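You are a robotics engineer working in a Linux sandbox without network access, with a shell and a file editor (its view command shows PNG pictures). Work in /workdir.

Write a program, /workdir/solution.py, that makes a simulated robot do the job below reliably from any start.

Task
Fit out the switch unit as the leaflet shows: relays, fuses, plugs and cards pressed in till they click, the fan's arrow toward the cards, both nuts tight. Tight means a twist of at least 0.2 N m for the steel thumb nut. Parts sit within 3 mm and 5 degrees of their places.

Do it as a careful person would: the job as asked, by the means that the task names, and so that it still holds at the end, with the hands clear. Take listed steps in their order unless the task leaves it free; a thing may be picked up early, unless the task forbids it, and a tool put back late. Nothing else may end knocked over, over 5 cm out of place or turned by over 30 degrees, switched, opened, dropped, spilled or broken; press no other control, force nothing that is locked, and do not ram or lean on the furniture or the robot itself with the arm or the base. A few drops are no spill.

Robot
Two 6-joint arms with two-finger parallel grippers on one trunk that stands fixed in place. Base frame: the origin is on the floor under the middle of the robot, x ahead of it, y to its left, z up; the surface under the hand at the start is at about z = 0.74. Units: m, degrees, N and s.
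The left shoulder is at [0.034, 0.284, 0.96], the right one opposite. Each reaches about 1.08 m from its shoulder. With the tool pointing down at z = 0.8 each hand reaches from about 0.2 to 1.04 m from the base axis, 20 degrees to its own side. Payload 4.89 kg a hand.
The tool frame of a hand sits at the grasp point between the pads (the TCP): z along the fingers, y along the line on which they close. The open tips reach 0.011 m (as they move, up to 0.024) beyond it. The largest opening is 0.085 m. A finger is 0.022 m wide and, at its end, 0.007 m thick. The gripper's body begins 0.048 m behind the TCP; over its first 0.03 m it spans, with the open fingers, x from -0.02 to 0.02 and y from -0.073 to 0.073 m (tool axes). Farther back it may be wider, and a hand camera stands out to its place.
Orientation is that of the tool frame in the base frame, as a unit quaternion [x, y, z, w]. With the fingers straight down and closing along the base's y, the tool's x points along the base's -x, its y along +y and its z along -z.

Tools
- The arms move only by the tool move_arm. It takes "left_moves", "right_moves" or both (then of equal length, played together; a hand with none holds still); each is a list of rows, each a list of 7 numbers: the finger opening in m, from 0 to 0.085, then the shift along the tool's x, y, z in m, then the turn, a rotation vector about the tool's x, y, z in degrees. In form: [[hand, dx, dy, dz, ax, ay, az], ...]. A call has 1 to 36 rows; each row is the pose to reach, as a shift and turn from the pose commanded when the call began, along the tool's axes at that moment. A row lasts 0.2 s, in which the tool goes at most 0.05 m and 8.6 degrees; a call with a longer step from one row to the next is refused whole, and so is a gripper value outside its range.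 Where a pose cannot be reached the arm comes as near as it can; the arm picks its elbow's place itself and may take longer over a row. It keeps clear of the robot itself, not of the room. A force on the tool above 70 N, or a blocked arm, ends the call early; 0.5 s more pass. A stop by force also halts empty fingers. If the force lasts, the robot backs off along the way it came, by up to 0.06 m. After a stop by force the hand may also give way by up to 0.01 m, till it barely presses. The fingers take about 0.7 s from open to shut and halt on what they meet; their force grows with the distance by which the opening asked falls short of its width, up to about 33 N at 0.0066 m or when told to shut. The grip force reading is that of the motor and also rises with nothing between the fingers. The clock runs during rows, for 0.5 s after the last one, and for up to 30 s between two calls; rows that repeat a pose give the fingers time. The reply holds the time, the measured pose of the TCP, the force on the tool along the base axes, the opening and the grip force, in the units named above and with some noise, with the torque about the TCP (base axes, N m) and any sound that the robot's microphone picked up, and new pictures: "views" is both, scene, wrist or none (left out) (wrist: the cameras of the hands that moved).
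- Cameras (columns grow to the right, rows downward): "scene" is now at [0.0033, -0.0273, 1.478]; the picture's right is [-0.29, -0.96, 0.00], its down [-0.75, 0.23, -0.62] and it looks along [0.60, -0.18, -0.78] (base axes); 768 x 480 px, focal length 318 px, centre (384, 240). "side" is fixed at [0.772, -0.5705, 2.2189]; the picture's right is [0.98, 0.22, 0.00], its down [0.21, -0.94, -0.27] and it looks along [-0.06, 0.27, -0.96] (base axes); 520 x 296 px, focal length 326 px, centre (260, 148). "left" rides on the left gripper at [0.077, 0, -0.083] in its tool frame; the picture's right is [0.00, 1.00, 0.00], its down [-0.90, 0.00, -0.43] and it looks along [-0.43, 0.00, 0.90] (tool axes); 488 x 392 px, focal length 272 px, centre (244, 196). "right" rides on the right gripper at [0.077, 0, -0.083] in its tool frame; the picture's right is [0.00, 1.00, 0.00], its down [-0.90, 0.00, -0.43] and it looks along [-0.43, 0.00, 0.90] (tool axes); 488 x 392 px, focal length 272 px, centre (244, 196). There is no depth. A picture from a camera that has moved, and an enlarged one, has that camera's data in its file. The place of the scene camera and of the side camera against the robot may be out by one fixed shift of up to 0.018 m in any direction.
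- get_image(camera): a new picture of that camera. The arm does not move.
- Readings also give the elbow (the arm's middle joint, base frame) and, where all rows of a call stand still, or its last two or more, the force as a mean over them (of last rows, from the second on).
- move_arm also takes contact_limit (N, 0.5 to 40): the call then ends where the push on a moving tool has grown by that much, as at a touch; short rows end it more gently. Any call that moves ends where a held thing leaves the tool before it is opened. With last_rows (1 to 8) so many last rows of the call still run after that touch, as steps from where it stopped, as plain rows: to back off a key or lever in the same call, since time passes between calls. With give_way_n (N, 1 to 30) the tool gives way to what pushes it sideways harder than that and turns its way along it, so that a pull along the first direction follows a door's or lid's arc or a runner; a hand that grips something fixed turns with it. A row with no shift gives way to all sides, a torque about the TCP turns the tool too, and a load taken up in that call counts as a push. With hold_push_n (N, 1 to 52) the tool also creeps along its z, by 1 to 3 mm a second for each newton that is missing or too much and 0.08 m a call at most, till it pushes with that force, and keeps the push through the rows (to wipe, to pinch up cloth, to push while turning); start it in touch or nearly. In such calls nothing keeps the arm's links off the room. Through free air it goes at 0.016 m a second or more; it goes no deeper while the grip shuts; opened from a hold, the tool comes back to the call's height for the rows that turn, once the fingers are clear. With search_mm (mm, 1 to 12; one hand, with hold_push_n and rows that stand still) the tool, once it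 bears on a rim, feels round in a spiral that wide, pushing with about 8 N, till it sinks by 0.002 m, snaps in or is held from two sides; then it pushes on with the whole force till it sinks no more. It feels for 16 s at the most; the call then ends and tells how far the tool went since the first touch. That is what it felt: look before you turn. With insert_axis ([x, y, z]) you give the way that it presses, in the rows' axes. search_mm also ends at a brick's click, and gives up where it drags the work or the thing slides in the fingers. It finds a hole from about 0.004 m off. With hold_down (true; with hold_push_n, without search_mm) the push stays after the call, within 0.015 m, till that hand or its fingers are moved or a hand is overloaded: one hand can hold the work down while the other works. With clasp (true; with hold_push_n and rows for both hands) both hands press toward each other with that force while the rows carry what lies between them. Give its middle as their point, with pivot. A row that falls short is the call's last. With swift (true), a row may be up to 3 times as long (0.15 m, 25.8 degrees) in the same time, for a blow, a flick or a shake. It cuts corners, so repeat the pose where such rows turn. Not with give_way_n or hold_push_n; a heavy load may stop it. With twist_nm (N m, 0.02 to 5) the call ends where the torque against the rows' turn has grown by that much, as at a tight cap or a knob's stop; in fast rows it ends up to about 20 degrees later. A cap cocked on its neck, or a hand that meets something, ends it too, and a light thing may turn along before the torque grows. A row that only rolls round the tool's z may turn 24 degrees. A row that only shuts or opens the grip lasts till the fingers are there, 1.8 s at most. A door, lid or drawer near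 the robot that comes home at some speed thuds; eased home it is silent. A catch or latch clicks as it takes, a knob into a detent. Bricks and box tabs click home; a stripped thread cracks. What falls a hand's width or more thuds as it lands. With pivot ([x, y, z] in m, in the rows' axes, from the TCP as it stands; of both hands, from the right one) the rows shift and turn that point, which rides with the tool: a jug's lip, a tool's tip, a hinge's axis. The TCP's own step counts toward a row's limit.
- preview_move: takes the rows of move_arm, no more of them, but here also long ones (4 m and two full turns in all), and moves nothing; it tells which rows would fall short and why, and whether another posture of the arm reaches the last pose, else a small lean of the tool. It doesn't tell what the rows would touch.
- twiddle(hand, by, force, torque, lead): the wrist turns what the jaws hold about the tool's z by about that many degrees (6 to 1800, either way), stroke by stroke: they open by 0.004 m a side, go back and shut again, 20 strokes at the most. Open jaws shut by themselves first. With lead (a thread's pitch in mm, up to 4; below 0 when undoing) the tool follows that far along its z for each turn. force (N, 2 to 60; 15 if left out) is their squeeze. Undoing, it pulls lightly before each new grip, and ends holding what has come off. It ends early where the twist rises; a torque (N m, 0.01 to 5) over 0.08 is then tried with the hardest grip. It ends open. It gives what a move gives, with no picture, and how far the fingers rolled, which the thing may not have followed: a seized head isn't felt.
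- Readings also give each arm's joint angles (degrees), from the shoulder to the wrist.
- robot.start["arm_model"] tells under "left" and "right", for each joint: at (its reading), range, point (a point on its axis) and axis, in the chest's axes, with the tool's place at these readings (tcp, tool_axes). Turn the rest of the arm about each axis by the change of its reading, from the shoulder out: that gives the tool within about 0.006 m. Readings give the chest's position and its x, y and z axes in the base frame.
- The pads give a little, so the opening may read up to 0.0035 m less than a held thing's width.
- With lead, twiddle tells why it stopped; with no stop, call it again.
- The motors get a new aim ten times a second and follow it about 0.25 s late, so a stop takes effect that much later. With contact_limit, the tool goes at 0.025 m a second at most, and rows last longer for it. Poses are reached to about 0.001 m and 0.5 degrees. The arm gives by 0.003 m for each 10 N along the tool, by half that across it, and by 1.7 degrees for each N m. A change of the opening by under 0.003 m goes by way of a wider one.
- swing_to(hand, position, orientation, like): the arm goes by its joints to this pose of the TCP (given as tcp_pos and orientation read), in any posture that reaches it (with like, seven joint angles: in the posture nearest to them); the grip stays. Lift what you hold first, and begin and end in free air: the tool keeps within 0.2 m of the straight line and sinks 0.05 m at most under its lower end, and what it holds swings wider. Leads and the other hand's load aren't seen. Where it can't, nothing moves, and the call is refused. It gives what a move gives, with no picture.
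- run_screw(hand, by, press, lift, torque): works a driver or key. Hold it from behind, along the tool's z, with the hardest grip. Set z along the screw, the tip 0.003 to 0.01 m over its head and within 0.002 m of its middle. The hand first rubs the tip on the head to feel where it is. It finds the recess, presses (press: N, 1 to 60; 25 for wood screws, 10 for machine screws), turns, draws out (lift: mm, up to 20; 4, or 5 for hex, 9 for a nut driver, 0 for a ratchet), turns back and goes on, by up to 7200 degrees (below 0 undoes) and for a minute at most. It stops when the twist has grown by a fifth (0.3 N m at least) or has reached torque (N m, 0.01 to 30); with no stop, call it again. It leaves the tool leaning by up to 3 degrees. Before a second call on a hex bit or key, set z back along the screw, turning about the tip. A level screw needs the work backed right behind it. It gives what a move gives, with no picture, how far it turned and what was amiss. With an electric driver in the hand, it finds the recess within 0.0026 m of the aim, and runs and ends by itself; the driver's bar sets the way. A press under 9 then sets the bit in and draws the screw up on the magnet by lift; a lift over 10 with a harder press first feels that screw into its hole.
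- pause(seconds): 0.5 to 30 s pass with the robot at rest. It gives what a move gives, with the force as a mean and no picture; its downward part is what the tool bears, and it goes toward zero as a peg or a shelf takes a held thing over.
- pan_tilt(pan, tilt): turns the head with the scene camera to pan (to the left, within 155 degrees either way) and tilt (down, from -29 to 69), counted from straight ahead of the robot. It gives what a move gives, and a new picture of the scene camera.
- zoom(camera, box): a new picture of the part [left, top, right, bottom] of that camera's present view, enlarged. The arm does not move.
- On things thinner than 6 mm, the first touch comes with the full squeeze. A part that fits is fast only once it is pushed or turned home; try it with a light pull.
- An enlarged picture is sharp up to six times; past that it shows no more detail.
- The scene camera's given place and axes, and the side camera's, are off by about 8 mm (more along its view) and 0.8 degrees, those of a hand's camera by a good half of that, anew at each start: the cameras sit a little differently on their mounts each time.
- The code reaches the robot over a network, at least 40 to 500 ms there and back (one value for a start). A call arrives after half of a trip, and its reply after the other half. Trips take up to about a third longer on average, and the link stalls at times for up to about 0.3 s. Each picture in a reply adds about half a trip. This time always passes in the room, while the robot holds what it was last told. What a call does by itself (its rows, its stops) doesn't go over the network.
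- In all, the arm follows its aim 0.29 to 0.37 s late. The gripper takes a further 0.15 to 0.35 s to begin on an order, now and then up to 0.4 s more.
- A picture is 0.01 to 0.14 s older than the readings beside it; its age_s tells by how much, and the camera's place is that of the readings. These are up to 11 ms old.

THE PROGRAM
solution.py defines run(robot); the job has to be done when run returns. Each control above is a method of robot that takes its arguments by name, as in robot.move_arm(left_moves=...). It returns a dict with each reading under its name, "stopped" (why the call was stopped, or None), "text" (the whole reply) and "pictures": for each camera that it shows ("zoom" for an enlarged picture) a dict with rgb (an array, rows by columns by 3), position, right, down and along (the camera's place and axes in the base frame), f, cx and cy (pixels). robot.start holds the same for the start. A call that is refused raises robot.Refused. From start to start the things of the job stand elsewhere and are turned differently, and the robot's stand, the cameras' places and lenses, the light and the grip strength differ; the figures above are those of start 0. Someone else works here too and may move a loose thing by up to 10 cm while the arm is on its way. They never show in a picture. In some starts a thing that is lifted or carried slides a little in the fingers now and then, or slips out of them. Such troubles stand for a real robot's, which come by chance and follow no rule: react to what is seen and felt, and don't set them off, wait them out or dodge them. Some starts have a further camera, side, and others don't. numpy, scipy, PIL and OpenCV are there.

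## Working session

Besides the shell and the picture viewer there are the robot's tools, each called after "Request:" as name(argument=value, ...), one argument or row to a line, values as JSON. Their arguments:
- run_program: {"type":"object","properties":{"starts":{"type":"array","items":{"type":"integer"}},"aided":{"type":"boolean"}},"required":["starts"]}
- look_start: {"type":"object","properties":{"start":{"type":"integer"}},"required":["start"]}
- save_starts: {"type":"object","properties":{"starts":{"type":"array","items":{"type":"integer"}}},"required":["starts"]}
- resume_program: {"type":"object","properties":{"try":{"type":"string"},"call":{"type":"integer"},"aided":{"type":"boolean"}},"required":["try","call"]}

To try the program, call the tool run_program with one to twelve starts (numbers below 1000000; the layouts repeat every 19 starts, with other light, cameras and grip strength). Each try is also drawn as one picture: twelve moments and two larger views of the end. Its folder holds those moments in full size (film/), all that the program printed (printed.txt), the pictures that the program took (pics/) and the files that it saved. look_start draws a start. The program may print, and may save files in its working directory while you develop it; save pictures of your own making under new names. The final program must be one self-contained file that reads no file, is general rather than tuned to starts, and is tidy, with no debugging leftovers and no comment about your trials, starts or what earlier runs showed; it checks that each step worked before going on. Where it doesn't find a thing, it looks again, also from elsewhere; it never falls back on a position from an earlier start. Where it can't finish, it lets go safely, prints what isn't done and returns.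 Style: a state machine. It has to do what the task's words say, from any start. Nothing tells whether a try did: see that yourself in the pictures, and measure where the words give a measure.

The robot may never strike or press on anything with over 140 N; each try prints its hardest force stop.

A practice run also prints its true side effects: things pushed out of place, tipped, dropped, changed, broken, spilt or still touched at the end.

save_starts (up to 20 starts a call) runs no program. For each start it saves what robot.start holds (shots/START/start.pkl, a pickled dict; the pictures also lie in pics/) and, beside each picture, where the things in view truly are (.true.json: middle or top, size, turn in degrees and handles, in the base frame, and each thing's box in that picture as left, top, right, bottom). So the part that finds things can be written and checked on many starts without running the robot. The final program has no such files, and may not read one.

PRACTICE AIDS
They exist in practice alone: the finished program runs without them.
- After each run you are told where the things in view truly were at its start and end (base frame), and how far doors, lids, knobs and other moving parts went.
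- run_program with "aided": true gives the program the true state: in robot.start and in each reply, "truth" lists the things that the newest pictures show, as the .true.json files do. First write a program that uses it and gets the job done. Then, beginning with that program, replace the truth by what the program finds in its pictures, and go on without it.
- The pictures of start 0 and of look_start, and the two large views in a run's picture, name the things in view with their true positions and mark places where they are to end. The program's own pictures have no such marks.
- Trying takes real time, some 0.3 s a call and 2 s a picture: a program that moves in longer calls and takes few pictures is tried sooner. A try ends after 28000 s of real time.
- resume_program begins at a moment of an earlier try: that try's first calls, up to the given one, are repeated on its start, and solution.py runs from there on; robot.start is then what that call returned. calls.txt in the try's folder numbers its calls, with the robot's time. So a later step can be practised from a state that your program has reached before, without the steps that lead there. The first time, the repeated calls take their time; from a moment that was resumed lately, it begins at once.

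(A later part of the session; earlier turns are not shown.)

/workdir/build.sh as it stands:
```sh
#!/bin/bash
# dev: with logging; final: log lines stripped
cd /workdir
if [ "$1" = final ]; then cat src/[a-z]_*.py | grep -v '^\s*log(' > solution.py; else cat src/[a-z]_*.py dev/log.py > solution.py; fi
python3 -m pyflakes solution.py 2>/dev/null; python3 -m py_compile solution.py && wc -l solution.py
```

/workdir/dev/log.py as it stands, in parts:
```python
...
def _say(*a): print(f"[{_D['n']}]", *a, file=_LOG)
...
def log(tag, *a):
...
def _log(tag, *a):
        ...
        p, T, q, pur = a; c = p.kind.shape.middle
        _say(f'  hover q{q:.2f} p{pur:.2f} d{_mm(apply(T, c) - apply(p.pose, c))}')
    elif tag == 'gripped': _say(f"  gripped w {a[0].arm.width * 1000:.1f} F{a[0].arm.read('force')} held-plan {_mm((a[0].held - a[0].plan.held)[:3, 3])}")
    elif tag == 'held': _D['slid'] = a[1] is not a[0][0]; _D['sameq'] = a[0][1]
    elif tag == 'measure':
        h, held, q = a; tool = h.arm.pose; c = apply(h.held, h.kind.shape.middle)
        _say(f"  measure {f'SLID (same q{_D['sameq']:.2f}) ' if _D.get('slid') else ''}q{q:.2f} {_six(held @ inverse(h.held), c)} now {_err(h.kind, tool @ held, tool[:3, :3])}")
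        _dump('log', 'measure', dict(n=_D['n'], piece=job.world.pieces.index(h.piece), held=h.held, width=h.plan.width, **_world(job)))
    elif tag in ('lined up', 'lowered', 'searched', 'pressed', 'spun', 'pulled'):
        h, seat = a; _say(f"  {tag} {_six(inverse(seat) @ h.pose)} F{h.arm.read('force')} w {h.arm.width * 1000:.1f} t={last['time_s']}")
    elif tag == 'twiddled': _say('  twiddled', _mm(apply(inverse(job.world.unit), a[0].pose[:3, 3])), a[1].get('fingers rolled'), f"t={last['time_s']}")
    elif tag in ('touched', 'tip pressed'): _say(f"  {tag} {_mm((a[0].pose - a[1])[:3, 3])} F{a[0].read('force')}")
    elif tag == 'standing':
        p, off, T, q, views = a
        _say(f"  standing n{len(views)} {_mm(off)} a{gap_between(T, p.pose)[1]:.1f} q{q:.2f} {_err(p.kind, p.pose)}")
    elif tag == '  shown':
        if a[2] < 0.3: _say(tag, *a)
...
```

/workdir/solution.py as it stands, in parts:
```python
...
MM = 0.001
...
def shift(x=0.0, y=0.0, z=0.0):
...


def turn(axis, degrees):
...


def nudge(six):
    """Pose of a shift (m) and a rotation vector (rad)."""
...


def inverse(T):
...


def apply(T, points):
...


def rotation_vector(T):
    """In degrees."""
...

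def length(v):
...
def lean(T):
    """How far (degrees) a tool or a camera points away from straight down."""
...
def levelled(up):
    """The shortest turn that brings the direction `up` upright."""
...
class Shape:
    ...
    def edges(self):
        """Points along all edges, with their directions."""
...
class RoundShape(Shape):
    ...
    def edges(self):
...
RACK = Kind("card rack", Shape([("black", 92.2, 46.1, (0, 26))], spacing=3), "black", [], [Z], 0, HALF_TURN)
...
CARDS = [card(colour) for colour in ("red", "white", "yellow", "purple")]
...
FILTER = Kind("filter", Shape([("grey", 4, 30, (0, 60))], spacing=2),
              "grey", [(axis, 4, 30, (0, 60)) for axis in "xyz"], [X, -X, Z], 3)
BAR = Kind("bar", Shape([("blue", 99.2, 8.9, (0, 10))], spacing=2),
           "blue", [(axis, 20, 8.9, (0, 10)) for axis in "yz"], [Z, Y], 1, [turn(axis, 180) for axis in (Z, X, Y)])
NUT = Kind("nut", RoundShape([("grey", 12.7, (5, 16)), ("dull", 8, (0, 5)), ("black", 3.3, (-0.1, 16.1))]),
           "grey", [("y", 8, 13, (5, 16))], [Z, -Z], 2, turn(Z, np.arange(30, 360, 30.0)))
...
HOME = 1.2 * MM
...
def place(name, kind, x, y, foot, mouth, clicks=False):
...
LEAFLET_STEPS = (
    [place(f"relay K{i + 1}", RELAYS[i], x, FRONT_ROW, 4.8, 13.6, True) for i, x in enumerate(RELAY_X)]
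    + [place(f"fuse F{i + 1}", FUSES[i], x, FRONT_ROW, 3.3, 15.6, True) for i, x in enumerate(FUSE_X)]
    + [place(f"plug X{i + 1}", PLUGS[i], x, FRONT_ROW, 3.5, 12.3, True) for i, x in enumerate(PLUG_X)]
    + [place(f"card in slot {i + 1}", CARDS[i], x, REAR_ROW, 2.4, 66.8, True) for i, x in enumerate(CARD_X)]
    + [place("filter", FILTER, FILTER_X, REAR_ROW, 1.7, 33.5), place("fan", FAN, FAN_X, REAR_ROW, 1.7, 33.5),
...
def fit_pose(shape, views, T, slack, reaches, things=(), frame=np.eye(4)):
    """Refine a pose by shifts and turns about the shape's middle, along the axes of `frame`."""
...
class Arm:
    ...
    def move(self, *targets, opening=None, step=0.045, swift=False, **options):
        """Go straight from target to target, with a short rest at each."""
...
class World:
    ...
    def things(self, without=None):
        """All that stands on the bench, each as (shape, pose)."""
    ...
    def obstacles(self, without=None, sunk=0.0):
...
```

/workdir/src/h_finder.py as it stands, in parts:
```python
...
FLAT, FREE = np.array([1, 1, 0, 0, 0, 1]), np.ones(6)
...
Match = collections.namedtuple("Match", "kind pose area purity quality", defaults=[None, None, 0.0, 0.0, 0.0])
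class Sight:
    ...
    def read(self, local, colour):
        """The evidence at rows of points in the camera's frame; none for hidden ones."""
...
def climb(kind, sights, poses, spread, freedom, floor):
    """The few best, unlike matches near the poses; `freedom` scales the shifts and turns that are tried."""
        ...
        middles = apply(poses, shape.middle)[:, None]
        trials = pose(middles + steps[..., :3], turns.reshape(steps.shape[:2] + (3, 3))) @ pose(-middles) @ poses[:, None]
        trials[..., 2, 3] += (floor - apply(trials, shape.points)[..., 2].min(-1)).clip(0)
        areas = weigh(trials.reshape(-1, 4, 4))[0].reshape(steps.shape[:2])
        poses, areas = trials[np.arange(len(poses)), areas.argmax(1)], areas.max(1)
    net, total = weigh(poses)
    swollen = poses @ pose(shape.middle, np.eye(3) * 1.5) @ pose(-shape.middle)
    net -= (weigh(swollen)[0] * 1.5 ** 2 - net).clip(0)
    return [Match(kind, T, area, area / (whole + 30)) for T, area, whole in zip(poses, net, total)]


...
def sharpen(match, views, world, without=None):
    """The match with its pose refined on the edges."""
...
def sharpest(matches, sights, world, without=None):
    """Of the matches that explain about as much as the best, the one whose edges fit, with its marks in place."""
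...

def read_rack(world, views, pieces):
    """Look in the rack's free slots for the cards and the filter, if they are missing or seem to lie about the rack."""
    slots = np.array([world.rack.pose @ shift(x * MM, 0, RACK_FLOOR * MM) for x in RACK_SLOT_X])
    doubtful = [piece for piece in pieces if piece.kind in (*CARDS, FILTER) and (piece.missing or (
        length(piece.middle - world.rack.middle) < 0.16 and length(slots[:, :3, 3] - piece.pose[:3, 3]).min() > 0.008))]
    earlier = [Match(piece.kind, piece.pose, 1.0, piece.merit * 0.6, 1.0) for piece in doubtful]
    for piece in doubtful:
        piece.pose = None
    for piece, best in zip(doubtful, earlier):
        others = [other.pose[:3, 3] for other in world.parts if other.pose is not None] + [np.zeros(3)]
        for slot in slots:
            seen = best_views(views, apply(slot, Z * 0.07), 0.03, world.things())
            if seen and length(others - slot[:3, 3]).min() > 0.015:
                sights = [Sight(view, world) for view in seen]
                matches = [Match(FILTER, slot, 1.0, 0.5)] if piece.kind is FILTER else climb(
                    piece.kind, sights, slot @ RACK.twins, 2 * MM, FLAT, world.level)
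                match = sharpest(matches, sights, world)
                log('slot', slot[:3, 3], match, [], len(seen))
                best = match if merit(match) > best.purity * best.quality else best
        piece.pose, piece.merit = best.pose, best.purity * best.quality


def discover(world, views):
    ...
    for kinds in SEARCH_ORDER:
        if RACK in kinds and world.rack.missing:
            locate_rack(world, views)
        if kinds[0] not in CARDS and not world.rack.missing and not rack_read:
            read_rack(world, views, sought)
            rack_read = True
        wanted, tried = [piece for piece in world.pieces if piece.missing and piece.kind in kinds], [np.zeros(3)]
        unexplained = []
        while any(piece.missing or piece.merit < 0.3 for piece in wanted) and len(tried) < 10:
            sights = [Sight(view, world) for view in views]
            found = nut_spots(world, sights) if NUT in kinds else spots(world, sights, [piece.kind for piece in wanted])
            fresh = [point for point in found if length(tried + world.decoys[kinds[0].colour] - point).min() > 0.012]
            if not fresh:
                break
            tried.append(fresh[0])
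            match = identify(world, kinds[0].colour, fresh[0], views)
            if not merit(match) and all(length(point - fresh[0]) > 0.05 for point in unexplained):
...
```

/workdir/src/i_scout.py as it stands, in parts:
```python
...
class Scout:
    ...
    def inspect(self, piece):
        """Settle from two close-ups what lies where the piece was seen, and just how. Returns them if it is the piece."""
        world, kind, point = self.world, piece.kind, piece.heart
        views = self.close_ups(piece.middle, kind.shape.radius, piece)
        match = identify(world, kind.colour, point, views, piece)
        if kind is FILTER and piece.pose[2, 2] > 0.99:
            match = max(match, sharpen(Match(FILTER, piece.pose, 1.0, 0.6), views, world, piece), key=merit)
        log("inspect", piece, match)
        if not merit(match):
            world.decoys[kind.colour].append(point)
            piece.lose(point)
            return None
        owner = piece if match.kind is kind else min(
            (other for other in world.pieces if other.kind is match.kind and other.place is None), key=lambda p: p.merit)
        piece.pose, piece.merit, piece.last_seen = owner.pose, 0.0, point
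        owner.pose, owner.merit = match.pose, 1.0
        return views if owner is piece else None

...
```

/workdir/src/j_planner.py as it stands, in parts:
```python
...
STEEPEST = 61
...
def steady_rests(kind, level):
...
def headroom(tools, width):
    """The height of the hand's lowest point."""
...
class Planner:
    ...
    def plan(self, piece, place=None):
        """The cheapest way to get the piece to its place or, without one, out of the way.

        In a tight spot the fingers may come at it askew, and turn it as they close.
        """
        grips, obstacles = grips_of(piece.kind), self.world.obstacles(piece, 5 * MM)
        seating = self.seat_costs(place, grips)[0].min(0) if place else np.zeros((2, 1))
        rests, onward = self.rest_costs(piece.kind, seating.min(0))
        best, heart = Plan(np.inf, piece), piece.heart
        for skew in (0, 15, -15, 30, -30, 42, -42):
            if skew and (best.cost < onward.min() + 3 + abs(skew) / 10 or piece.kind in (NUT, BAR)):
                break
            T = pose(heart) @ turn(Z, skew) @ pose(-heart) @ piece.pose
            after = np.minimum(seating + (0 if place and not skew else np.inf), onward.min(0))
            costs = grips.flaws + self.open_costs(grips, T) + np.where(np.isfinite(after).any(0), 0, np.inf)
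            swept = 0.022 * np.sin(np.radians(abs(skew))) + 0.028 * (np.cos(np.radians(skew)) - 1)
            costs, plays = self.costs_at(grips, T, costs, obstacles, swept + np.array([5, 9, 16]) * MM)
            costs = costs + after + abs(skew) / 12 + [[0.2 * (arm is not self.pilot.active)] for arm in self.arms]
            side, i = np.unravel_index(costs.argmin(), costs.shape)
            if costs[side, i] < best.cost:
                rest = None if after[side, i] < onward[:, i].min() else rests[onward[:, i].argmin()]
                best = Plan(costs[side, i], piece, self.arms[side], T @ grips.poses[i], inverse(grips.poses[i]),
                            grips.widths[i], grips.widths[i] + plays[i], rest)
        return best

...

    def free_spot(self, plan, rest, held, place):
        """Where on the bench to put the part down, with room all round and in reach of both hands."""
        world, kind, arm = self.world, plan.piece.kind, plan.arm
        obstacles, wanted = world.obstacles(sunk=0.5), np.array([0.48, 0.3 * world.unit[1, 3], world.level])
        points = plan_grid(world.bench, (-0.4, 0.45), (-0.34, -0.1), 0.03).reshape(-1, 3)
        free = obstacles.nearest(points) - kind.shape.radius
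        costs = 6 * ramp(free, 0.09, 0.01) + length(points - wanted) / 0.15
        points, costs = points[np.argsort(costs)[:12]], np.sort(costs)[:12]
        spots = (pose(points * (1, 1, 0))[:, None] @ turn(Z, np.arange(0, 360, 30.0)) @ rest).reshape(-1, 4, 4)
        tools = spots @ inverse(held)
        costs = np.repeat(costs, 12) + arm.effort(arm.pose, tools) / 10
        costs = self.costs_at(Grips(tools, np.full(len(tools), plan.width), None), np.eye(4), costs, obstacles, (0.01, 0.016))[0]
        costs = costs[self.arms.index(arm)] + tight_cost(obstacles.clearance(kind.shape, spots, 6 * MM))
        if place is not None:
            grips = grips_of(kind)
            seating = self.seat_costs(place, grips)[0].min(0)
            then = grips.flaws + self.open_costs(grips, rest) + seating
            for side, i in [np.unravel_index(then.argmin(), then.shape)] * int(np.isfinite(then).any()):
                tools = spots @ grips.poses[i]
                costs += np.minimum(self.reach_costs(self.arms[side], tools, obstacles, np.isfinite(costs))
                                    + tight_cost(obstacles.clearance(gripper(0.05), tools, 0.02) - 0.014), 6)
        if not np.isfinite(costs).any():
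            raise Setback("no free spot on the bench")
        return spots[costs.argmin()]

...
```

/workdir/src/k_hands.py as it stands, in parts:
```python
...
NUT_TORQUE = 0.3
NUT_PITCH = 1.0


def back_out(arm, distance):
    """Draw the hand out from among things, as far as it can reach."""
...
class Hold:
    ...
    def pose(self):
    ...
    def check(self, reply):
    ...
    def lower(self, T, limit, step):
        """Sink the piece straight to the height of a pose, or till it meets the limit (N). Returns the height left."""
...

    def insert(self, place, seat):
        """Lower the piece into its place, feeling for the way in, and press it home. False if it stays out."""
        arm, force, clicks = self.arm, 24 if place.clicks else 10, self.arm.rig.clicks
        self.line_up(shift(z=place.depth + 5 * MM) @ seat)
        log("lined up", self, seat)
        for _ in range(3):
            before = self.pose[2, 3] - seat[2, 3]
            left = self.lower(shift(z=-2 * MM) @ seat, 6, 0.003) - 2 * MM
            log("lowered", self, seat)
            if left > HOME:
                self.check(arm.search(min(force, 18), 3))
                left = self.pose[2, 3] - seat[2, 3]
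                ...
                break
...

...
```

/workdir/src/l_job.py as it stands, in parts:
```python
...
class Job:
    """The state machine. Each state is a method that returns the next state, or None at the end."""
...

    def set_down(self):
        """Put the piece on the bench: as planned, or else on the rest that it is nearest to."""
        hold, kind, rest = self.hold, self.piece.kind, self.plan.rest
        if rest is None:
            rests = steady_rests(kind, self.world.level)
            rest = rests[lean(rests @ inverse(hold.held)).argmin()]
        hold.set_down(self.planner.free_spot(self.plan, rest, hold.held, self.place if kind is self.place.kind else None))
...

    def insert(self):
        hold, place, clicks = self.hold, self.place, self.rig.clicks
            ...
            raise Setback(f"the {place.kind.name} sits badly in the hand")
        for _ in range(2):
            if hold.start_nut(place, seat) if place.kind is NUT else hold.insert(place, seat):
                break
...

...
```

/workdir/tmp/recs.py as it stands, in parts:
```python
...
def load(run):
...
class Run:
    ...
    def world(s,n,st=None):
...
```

```bash
cd /workdir; python3 - <<'EOF'
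p='src/h_finder.py'; s=open(p).read()
s=s.replace('area / (whole + 30)) for T, area, whole','area / (whole + 300)) for T, area, whole')
s=s.replace('piece.missing or piece.merit < 0.3 for','piece.missing or piece.merit < 0.2 for')
s=s.replace('''def read_rack(''','''def standing_filter(slot, views, world, without=None):
    """In the rack the filter can't be told by its colour: find it along a slot by its edges."""
    fits = [fit_pose(FILTER.shape, views, slot @ shift(y=y * MM), (2, 3, 0.2, 0.01, 1, 2), (3 * MM, 1.5 * MM, 1.2 * MM),
                     world.things(without), slot) for y in (-8, -4, 0, 4, 8)]
    T, quality = max(fits, key=lambda result: result[1])
    return Match(FILTER, T, 1.0, 0.5, quality)


def read_rack(''')
s=s.replace('''                matches = [Match(FILTER, slot, 1.0, 0.5)] if piece.kind is FILTER else climb(
                    piece.kind, sights, slot @ RACK.twins, 2 * MM, FLAT, world.level)
                match = sharpest(matches, sights, world)
''','''                match = standing_filter(slot, seen, world) if piece.kind is FILTER else sharpest(
                    climb(piece.kind, sights, slot @ RACK.twins, 2 * MM, FLAT, world.level), sights, world)
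''')
s=s.replace('length(slots[:, :3, 3] - piece.pose[:3, 3]).min() > 0.008','length(slots[:, :3, 3] - piece.pose[:3, 3]).min() > 0.012')
open(p,'w').write(s)
p='src/i_scout.py'; s=open(p).read()
s=s.replace('sharpen(Match(FILTER, piece.pose, 1.0, 0.6), views, world, piece)','standing_filter(piece.pose, views, world, piece)')
open(p,'w').write(s)

p='src/j_planner.py'; s=open(p).read()
s=s.replace('''        for skew in (0, 15, -15, 30, -30, 42, -42):
            if skew and (best.cost < onward.min() + 3 + abs(skew) / 10 or piece.kind in (NUT, BAR)):
                break
            T = pose(heart) @ turn(Z, skew) @ pose(-heart) @ piece.pose
''','''        for angle in range(0, 180, 20) if piece.kind is NUT else (0, 15, -15, 30, -30, 42, -42):
            skew = 0 if piece.kind is NUT else angle
            if skew and (best.cost < onward.min() + 3 + abs(skew) / 10 or piece.kind is BAR):
                break
            T = pose(heart) @ turn(Z, angle) @ pose(-heart) @ piece.pose
''')
s=s.replace('''    def free_spot(''','''    def resting(self, plan, held):
        """The part's planned rest on the bench, or the handiest; tipped from that as far as the hand needs."""
        kind, level = plan.piece.kind, self.world.level
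        rests = steady_rests(kind, level) if plan.rest is None else [plan.rest]
        tool = min(rests @ inverse(held), key=lean)
        for share in np.linspace(0, 1, 16):
            T = nudge([0, 0, 0, *np.radians(share * rotation_vector(levelled(-tool[:3, 2])))]) @ tool
            lowest = apply(T @ held, kind.shape.points)[:, 2].min()
            if lean(T) < STEEPEST + 2 and headroom(T, plan.width) > lowest - MM:
                break
        x, y, _ = apply(T @ held, kind.shape.middle)
        return shift(-x, -y, level - min(lowest, headroom(T, plan.width))) @ T @ held

    def free_spot(''')
s=s.replace('''    def free_spot(self, plan, rest, held, place):''','''    def free_spot(self, plan, held, place):''')
s=s.replace('''        obstacles, wanted = world.obstacles(sunk=0.5), np.array([0.48, 0.3 * world.unit[1, 3], world.level])
''','''        obstacles, wanted = world.obstacles(sunk=0.5), np.array([0.48, 0.3 * world.unit[1, 3], world.level])
        rest = self.resting(plan, held)
''')
open(p,'w').write(s)

p='src/l_job.py'; s=open(p).read()
a=s.index('    def set_down(self):'); b=s.index('    def insert(self):')
s=s[:a]+'''    def set_down(self):
        onward = self.place if self.piece.kind is self.place.kind else None
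        self.hold.set_down(self.planner.free_spot(self.plan, self.hold.held, onward))
        return self.select

'''+s[b:]
s=s.replace('''        for _ in range(2):
            if hold.start_nut''','''        for hold.trust in (1.0, 0.35, 0.35):
            if hold.start_nut''')
open(p,'w').write(s)

p='src/k_hands.py'; s=open(p).read()
s=s.replace('''NUT_PITCH = 1.0
''','''NUT_PITCH = 1.0
# Where to try a card at its guides, in mm across it and along it.
PECKS = ((0, 0), (0, -1.2), (0, 1.2), (0, 0), (1.6, -0.5), (-1.6, 0.5), (0, -2.4), (0, 2.4), (3, 0), (-3, 0))
''')
s=s.replace('''    def insert(self, place, seat):''','''    def peck(self, mouth):
        """Try a card lightly at its guides till it sinks in; a spiral search would swing it between the pads."""
        for x, y in PECKS:
            self.check(self.arm.move(mouth @ shift(x * MM, y * MM, 2.5 * MM) @ inverse(self.held)))
            left = np.inf
            for limit in (2, 3, 3, 4, 4):
                before, left = left, self.lower(shift(z=-8 * MM) @ mouth, limit, 0.4 * MM)
                log("pecked", self, mouth)
                if left < 2 * MM:
                    return True
                if left > before - 0.5 * MM:
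                    break
        return False

    def insert(self, place, seat):''')
s=s.replace('''        log("lined up", self, seat)
        for _ in range(3):''','''        log("lined up", self, seat)
        if self.kind in CARDS and not self.peck(shift(z=place.depth) @ seat):
            return False
        for _ in range(3):''')
s=s.replace('''            if left > HOME:
                self.check(arm.search''','''            if left > HOME and self.kind not in CARDS:
                self.check(arm.search''')
open(p,'w').write(s)
p='dev/log.py'; s=open(p).read()
s=s.replace("'spun', 'pulled')","'spun', 'pulled', 'pecked')")
open(p,'w').write(s)
EOF
cat > dev/skip2.py <<'EOF'

_run3 = run
def run(robot):
    which = int(abs(robot.start['left_tcp_pos'][1]) * 1e4 + .5) % 2
    for kind in CARDS: kind.faces = kind.faces[which:which + 1]
    Job.undone = lambda self: [p for p in LEAFLET_STEPS[11:15] if p.name not in [q.place.name for q in self.world.parts if q.place]] if self.world else LEAFLET_STEPS
    Job.review = Job.finish
    _say('card grip', which)
    _run3(robot)
EOF
./build.sh && cat dev/skip2.py >> solution.py; python3 - <<'EOF'
import pickle,glob
for d in sorted(glob.glob('/workdir/runs/014_*')):
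    s=pickle.load(open(d+'/rec.pks','rb'))[2]
    print(d[-8:],int(abs(s['left_tcp_pos'][1])*1e4+.5)%2,end='; ')
EOF
```

```text
2317 solution.py
4_start0 0; 4_start1 0; _start10 0; _start11 0; _start12 0; _start13 0; 4_start2 0; 4_start3 1; 4_start4 0; 4_start6 0; 4_start7 0; 4_start8 1; 
```

```bash
cd /workdir; python3 - <<'EOF'
import pickle,glob
for d in sorted(glob.glob('/workdir/runs/014_*')):
    s=pickle.load(open(d+'/rec.pks','rb'))[2]
    print(d[-8:],int(abs(s['right_tcp_pos'][0])*1e3)%2,int(abs(s['right_tcp_pos'][2])*1e3)%2,int(abs(s['left_tcp_pos'][0])*1e3)%2)
EOF
```

```text
4_start0 0 1 0
4_start1 1 1 1
_start10 1 1 0
_start11 0 1 1
_start12 0 1 0
_start13 0 0 0
4_start2 1 0 0
4_start3 1 0 1
4_start4 0 0 1
4_start6 0 1 1
4_start7 0 1 1
4_start8 0 1 1
```

```bash
cd /workdir; sed -i "s/int(abs(robot.start\['left_tcp_pos'\]\[1\]) \* 1e4 + .5) % 2/int(abs(robot.start['left_tcp_pos'][0]) * 1e3) % 2/" dev/skip2.py; ./build.sh && cat dev/skip2.py >> solution.py; grep which solution.py | tail -3
```

```text
2317 solution.py
    which = int(abs(robot.start['left_tcp_pos'][0]) * 1e3) % 2
    for kind in CARDS: kind.faces = kind.faces[which:which + 1]
    _say('card grip', which)
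```

Request:
run_program(
  starts=[0,12,10,1,4,8],
  aided=true,
)

```text
start 0: the program ran to its end; ended at 299 s after 164 calls; force stops 0; side effects: none; picture: runs/015_start0/film.png
truly, at the start (base frame, m): black fan cassette middle [0.568, -0.233, 0.77], turned 25.0 degrees; grey air filter middle [0.661, -0.53, 0.774], turned -111.0 degrees; blue retaining bar middle [0.586, -0.647, 0.745], turned 36.0 degrees; orange relay middle [0.863, 0.016, 0.763], turned -25.0 degrees; blue relay middle [0.698, 0.31, 0.751], turned -95.0 degrees; orange relay middle [0.915, 0.175, 0.763], turned -118.0 degrees; blue relay middle [0.83, 0.218, 0.763], turned -147.0 degrees; orange blade fuse middle [0.985, 0.095, 0.744], turned 27.0 degrees; red blade fuse middle [0.551, -0.024, 0.744], turned -29.0 degrees; yellow blade fuse middle [0.568, 0.288, 0.744], turned 164.0 degrees; blue blade fuse middle [0.702, 0.054, 0.748], turned -84.0 degrees; long link plug middle [0.468, 0.199, 0.758], turned 13.0 degrees; short link plug middle [0.777, 0.043, 0.758], turned -61.0 degrees; medium link plug middle [0.563, 0.047, 0.758], turned -5.0 degrees; red plug-in card middle [0.687, -0.461, 0.789], turned -111.0 degrees; white plug-in card middle [0.674, -0.496, 0.789], turned -111.0 degrees
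truly, at the end (base frame, m): black fan cassette middle [0.568, -0.233, 0.77], turned 25.0 degrees; grey air filter middle [0.661, -0.53, 0.774], turned -111.0 degrees; blue retaining bar middle [0.586, -0.647, 0.745], turned 36.0 degrees; orange relay middle [0.863, 0.016, 0.763], turned -25.0 degrees; blue relay middle [0.698, 0.31, 0.751], turned -95.0 degrees; orange relay middle [0.915, 0.175, 0.763], turned -118.0 degrees; blue relay middle [0.83, 0.218, 0.763], turned -147.0 degrees; orange blade fuse middle [0.985, 0.095, 0.744], turned 27.0 degrees; red blade fuse middle [0.551, -0.024, 0.744], turned -29.0 degrees; yellow blade fuse middle [0.568, 0.288, 0.744], turned 164.0 degrees; blue blade fuse middle [0.702, 0.054, 0.748], turned -84.0 degrees; long link plug middle [0.468, 0.199, 0.758], turned 13.0 degrees; short link plug middle [0.777, 0.043, 0.758], turned -61.0 degrees; medium link plug middle [0.563, 0.047, 0.758], turned -5.0 degrees; red plug-in card middle [0.748, -0.027, 0.819], turned -90.0 degrees; white plug-in card middle [0.748, -0.061, 0.819], turned -90.0 degrees
the unit is fitted out

start 12: the program ran to its end; ended at 348 s after 173 calls; force stops 0; side effects: none; picture: runs/015_start12/film.png
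truly, at the start (base frame, m): black fan cassette middle [0.652, -0.215, 0.77], turned -15.0 degrees; grey air filter middle [0.724, -0.438, 0.774], turned -86.0 degrees; blue retaining bar middle [0.557, -0.486, 0.745], turned 68.0 degrees; orange relay middle [0.455, 0.38, 0.763], turned 39.0 degrees; blue relay middle [0.466, 0.155, 0.763], turned -158.0 degrees; orange relay middle [0.871, 0.204, 0.763], turned 161.0 degrees; blue relay middle [0.823, 0.19, 0.763], turned 123.0 degrees; orange blade fuse middle [0.5, 0.091, 0.744], turned 171.0 degrees; red blade fuse middle [0.527, 0.301, 0.744], turned -166.0 degrees; yellow blade fuse middle [0.702, 0.205, 0.747], turned -81.0 degrees; blue blade fuse middle [0.61, 0.357, 0.744], turned 106.0 degrees; long link plug middle [0.597, 0.014, 0.758], turned -167.0 degrees; short link plug middle [0.554, 0.098, 0.758], turned 168.0 degrees; medium link plug middle [0.946, 0.345, 0.758], turned -159.0 degrees; red plug-in card middle [0.719, -0.365, 0.789], turned -86.0 degrees; white plug-in card middle [0.721, -0.401, 0.789], turned -86.0 degrees
truly, at the end (base frame, m): black fan cassette middle [0.652, -0.215, 0.77], turned -15.0 degrees; grey air filter middle [0.724, -0.438, 0.774], turned -86.0 degrees; blue retaining bar middle [0.557, -0.486, 0.745], turned 68.0 degrees; orange relay middle [0.455, 0.38, 0.763], turned 39.0 degrees; blue relay middle [0.466, 0.155, 0.763], turned -158.0 degrees; orange relay middle [0.871, 0.204, 0.763], turned 161.0 degrees; blue relay middle [0.823, 0.19, 0.763], turned 123.0 degrees; orange blade fuse middle [0.5, 0.091, 0.744], turned 171.0 degrees; red blade fuse middle [0.527, 0.301, 0.744], turned -166.0 degrees; yellow blade fuse middle [0.702, 0.205, 0.747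], turned -81.0 degrees; blue blade fuse middle [0.61, 0.357, 0.744], turned 106.0 degrees; long link plug middle [0.597, 0.014, 0.758], turned -167.0 degrees; short link plug middle [0.554, 0.098, 0.758], turned 168.0 degrees; medium link plug middle [0.946, 0.345, 0.758], turned -159.0 degrees; red plug-in card middle [0.748, 0.123, 0.819], turned -90.0 degrees; white plug-in card middle [0.748, 0.089, 0.819], turned -90.0 degrees
the unit is fitted out

start 10: the program ran to its end; ended at 347 s after 169 calls; force stops 0; side effects: none; picture: runs/015_start10/film.png
truly, at the start (base frame, m): black fan cassette middle [0.532, -0.115, 0.77], turned -141.0 degrees; grey air filter middle [0.755, -0.373, 0.774], turned -98.0 degrees; blue retaining bar middle [0.586, -0.427, 0.745], turned 179.0 degrees; orange relay middle [0.677, 0.226, 0.759], turned -89.0 degrees; blue relay middle [0.551, 0.223, 0.763], turned -27.0 degrees; orange relay middle [0.942, 0.346, 0.763], turned -155.0 degrees; blue relay middle [0.865, 0.179, 0.763], turned 113.0 degrees; orange blade fuse middle [0.567, 0.341, 0.744], turned 19.0 degrees; red blade fuse middle [0.85, 0.26, 0.744], turned 131.0 degrees; yellow blade fuse middle [0.815, 0.211, 0.744], turned 23.0 degrees; blue blade fuse middle [0.492, 0.28, 0.744], turned 122.0 degrees; long link plug middle [0.847, 0.377, 0.758], turned 56.0 degrees; short link plug middle [0.546, 0.423, 0.758], turned 37.0 degrees; medium link plug middle [0.555, 0.174, 0.758], turned -104.0 degrees; red plug-in card middle [0.765, -0.301, 0.789], turned -98.0 degrees; white plug-in card middle [0.76, -0.337, 0.789], turned -98.0 degrees
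truly, at the end (base frame, m): black fan cassette middle [0.532, -0.115, 0.77], turned -141.0 degrees; grey air filter middle [0.755, -0.373, 0.774], turned -98.0 degrees; blue retaining bar middle [0.586, -0.427, 0.745], turned 179.0 degrees; orange relay middle [0.677, 0.226, 0.759], turned -89.0 degrees; blue relay middle [0.551, 0.223, 0.763], turned -27.0 degrees; orange relay middle [0.942, 0.346, 0.763], turned -155.0 degrees; blue relay middle [0.865, 0.179, 0.763], turned 113.0 degrees; orange blade fuse middle [0.567, 0.341, 0.744], turned 19.0 degrees; red blade fuse middle [0.85, 0.26, 0.744], turned 131.0 degrees; yellow blade fuse middle [0.815, 0.211, 0.744], turned 23.0 degrees; blue blade fuse middle [0.492, 0.28, 0.744], turned 122.0 degrees; long link plug middle [0.847, 0.377, 0.758], turned 56.0 degrees; short link plug middle [0.546, 0.423, 0.758], turned 37.0 degrees; medium link plug middle [0.555, 0.174, 0.758], turned -104.0 degrees; red plug-in card middle [0.748, 0.123, 0.818], turned -90.0 degrees; white plug-in card middle [0.748, 0.089, 0.819], turned -90.0 degrees
the unit is fitted out

start 1: the program ran to its end; ended at 290 s after 159 calls; force stops 0; side effects: none; picture: runs/015_start1/film.png
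truly, at the start (base frame, m): black fan cassette middle [0.465, 0.067, 0.77], turned -35.0 degrees; grey air filter middle [0.75, -0.194, 0.774], turned -93.0 degrees; blue retaining bar middle [0.637, -0.077, 0.745], turned -93.0 degrees; orange relay middle [0.436, 0.484, 0.763], turned -141.0 degrees; blue relay middle [0.879, 0.556, 0.763], turned 27.0 degrees; orange relay middle [0.535, 0.57, 0.763], turned -81.0 degrees; blue relay middle [0.559, 0.203, 0.763], turned 47.0 degrees; orange blade fuse middle [0.54, 0.649, 0.744], turned 74.0 degrees; red blade fuse middle [0.829, 0.367, 0.744], turned 153.0 degrees; yellow blade fuse middle [0.572, 0.344, 0.744], turned 63.0 degrees; blue blade fuse middle [0.705, 0.689, 0.744], turned 4.0 degrees; long link plug middle [0.788, 0.457, 0.758], turned 131.0 degrees; short link plug middle [0.873, 0.509, 0.758], turned 153.0 degrees; medium link plug middle [0.577, 0.464, 0.758], turned 101.0 degrees; red plug-in card middle [0.754, -0.121, 0.789], turned -93.0 degrees; white plug-in card middle [0.752, -0.158, 0.789], turned -93.0 degrees
truly, at the end (base frame, m): black fan cassette middle [0.465, 0.067, 0.77], turned -35.0 degrees; grey air filter middle [0.75, -0.194, 0.774], turned -93.0 degrees; blue retaining bar middle [0.637, -0.077, 0.745], turned -93.0 degrees; orange relay middle [0.436, 0.484, 0.763], turned -141.0 degrees; blue relay middle [0.879, 0.556, 0.763], turned 27.0 degrees; orange relay middle [0.535, 0.57, 0.763], turned -81.0 degrees; blue relay middle [0.559, 0.203, 0.763], turned 47.0 degrees; orange blade fuse middle [0.54, 0.649, 0.744], turned 74.0 degrees; red blade fuse middle [0.829, 0.367, 0.744], turned 153.0 degrees; yellow blade fuse middle [0.572, 0.344, 0.744], turned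 63.0 degrees; blue blade fuse middle [0.705, 0.689, 0.744], turned 4.0 degrees; long link plug middle [0.788, 0.457, 0.758], turned 131.0 degrees; short link plug middle [0.873, 0.509, 0.758], turned 153.0 degrees; medium link plug middle [0.577, 0.464, 0.758], turned 101.0 degrees; red plug-in card middle [0.748, 0.373, 0.818], turned -90.0 degrees; white plug-in card middle [0.748, 0.339, 0.818], turned -90.0 degrees
the unit is fitted out

start 4: the program ran to its end; ended at 470 s after 249 calls; force stops 0; side effects: none; picture: runs/015_start4/film.png
truly, at the start (base frame, m): black fan cassette middle [0.728, -0.496, 0.77], turned -135.0 degrees; grey air filter middle [0.832, -0.385, 0.774], turned -90.0 degrees; blue retaining bar middle [0.692, -0.336, 0.745], turned -89.0 degrees; orange relay middle [0.867, 0.207, 0.763], turned -5.0 degrees; blue relay middle [0.637, 0.094, 0.763], turned 60.0 degrees; orange relay middle [0.941, 0.163, 0.763], turned -139.0 degrees; blue relay middle [0.588, 0.416, 0.763], turned 179.0 degrees; orange blade fuse middle [0.553, 0.038, 0.744], turned 24.0 degrees; red blade fuse middle [0.643, 0.409, 0.744], turned 152.0 degrees; yellow blade fuse middle [0.796, 0.202, 0.744], turned -88.0 degrees; blue blade fuse middle [0.636, 0.264, 0.744], turned 2.0 degrees; long link plug middle [0.896, 0.341, 0.758], turned -32.0 degrees; short link plug middle [0.572, 0.16, 0.758], turned -119.0 degrees; medium link plug middle [0.893, 0.409, 0.758], turned 30.0 degrees; red plug-in card middle [0.832, -0.312, 0.789], turned -90.0 degrees; white plug-in card middle [0.832, -0.349, 0.789], turned -90.0 degrees
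truly, at the end (base frame, m): black fan cassette middle [0.728, -0.496, 0.77], turned -135.0 degrees; grey air filter middle [0.832, -0.385, 0.774], turned -90.0 degrees; blue retaining bar middle [0.692, -0.336, 0.745], turned -89.0 degrees; orange relay middle [0.867, 0.207, 0.763], turned -5.0 degrees; blue relay middle [0.637, 0.094, 0.763], turned 60.0 degrees; orange relay middle [0.941, 0.163, 0.763], turned -139.0 degrees; blue relay middle [0.588, 0.416, 0.763], turned 179.0 degrees; orange blade fuse middle [0.553, 0.038, 0.744], turned 24.0 degrees; red blade fuse middle [0.643, 0.409, 0.744], turned 152.0 degrees; yellow blade fuse middle [0.796, 0.202, 0.744], turned -88.0 degrees; blue blade fuse middle [0.636, 0.264, 0.744], turned 2.0 degrees; long link plug middle [0.896, 0.341, 0.758], turned -32.0 degrees; short link plug middle [0.572, 0.16, 0.758], turned -119.0 degrees; medium link plug middle [0.893, 0.409, 0.758], turned 30.0 degrees; red plug-in card middle [0.798, 0.123, 0.818], turned -89.0 degrees; white plug-in card middle [0.798, 0.089, 0.818], turned -90.0 degrees
the unit is fitted out

start 8: the program ran to its end; ended at 328 s after 174 calls; force stops 0; side effects: none; picture: runs/015_start8/film.png
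truly, at the start (base frame, m): black fan cassette middle [0.517, -0.059, 0.77], turned 178.0 degrees; grey air filter middle [0.776, -0.45, 0.774], turned -69.0 degrees; blue retaining bar middle [0.801, -0.515, 0.745], turned -177.0 degrees; orange relay middle [0.664, 0.144, 0.754], turned -92.0 degrees; blue relay middle [0.822, 0.141, 0.763], turned -97.0 degrees; orange relay middle [0.467, 0.068, 0.763], turned 154.0 degrees; blue relay middle [0.948, 0.127, 0.763], turned -113.0 degrees; orange blade fuse middle [0.601, 0.144, 0.744], turned 176.0 degrees; red blade fuse middle [0.46, 0.012, 0.744], turned 35.0 degrees; yellow blade fuse middle [0.511, 0.411, 0.744], turned -45.0 degrees; blue blade fuse middle [0.596, 0.333, 0.744], turned 176.0 degrees; long link plug middle [0.562, 0.03, 0.758], turned 116.0 degrees; short link plug middle [0.852, 0.392, 0.758], turned 48.0 degrees; medium link plug middle [0.422, 0.189, 0.758], turned -95.0 degrees; red plug-in card middle [0.75, -0.382, 0.789], turned -69.0 degrees; white plug-in card middle [0.763, -0.416, 0.789], turned -69.0 degrees
truly, at the end (base frame, m): black fan cassette middle [0.517, -0.059, 0.77], turned 178.0 degrees; grey air filter middle [0.776, -0.45, 0.774], turned -69.0 degrees; blue retaining bar middle [0.801, -0.515, 0.745], turned -177.0 degrees; orange relay middle [0.664, 0.144, 0.754], turned -92.0 degrees; blue relay middle [0.822, 0.141, 0.763], turned -97.0 degrees; orange relay middle [0.467, 0.068, 0.763], turned 154.0 degrees; blue relay middle [0.948, 0.127, 0.763], turned -113.0 degrees; orange blade fuse middle [0.601, 0.144, 0.744], turned 176.0 degrees; red blade fuse middle [0.46, 0.012, 0.744], turned 35.0 degrees; yellow blade fuse middle [0.511, 0.411, 0.744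], turned -45.0 degrees; blue blade fuse middle [0.596, 0.333, 0.744], turned 176.0 degrees; long link plug middle [0.562, 0.03, 0.758], turned 116.0 degrees; short link plug middle [0.852, 0.392, 0.758], turned 48.0 degrees; medium link plug middle [0.422, 0.189, 0.758], turned -95.0 degrees; red plug-in card middle [0.748, 0.073, 0.819], turned -90.0 degrees; white plug-in card middle [0.748, 0.039, 0.819], turned -90.0 degrees
the unit is fitted out
```

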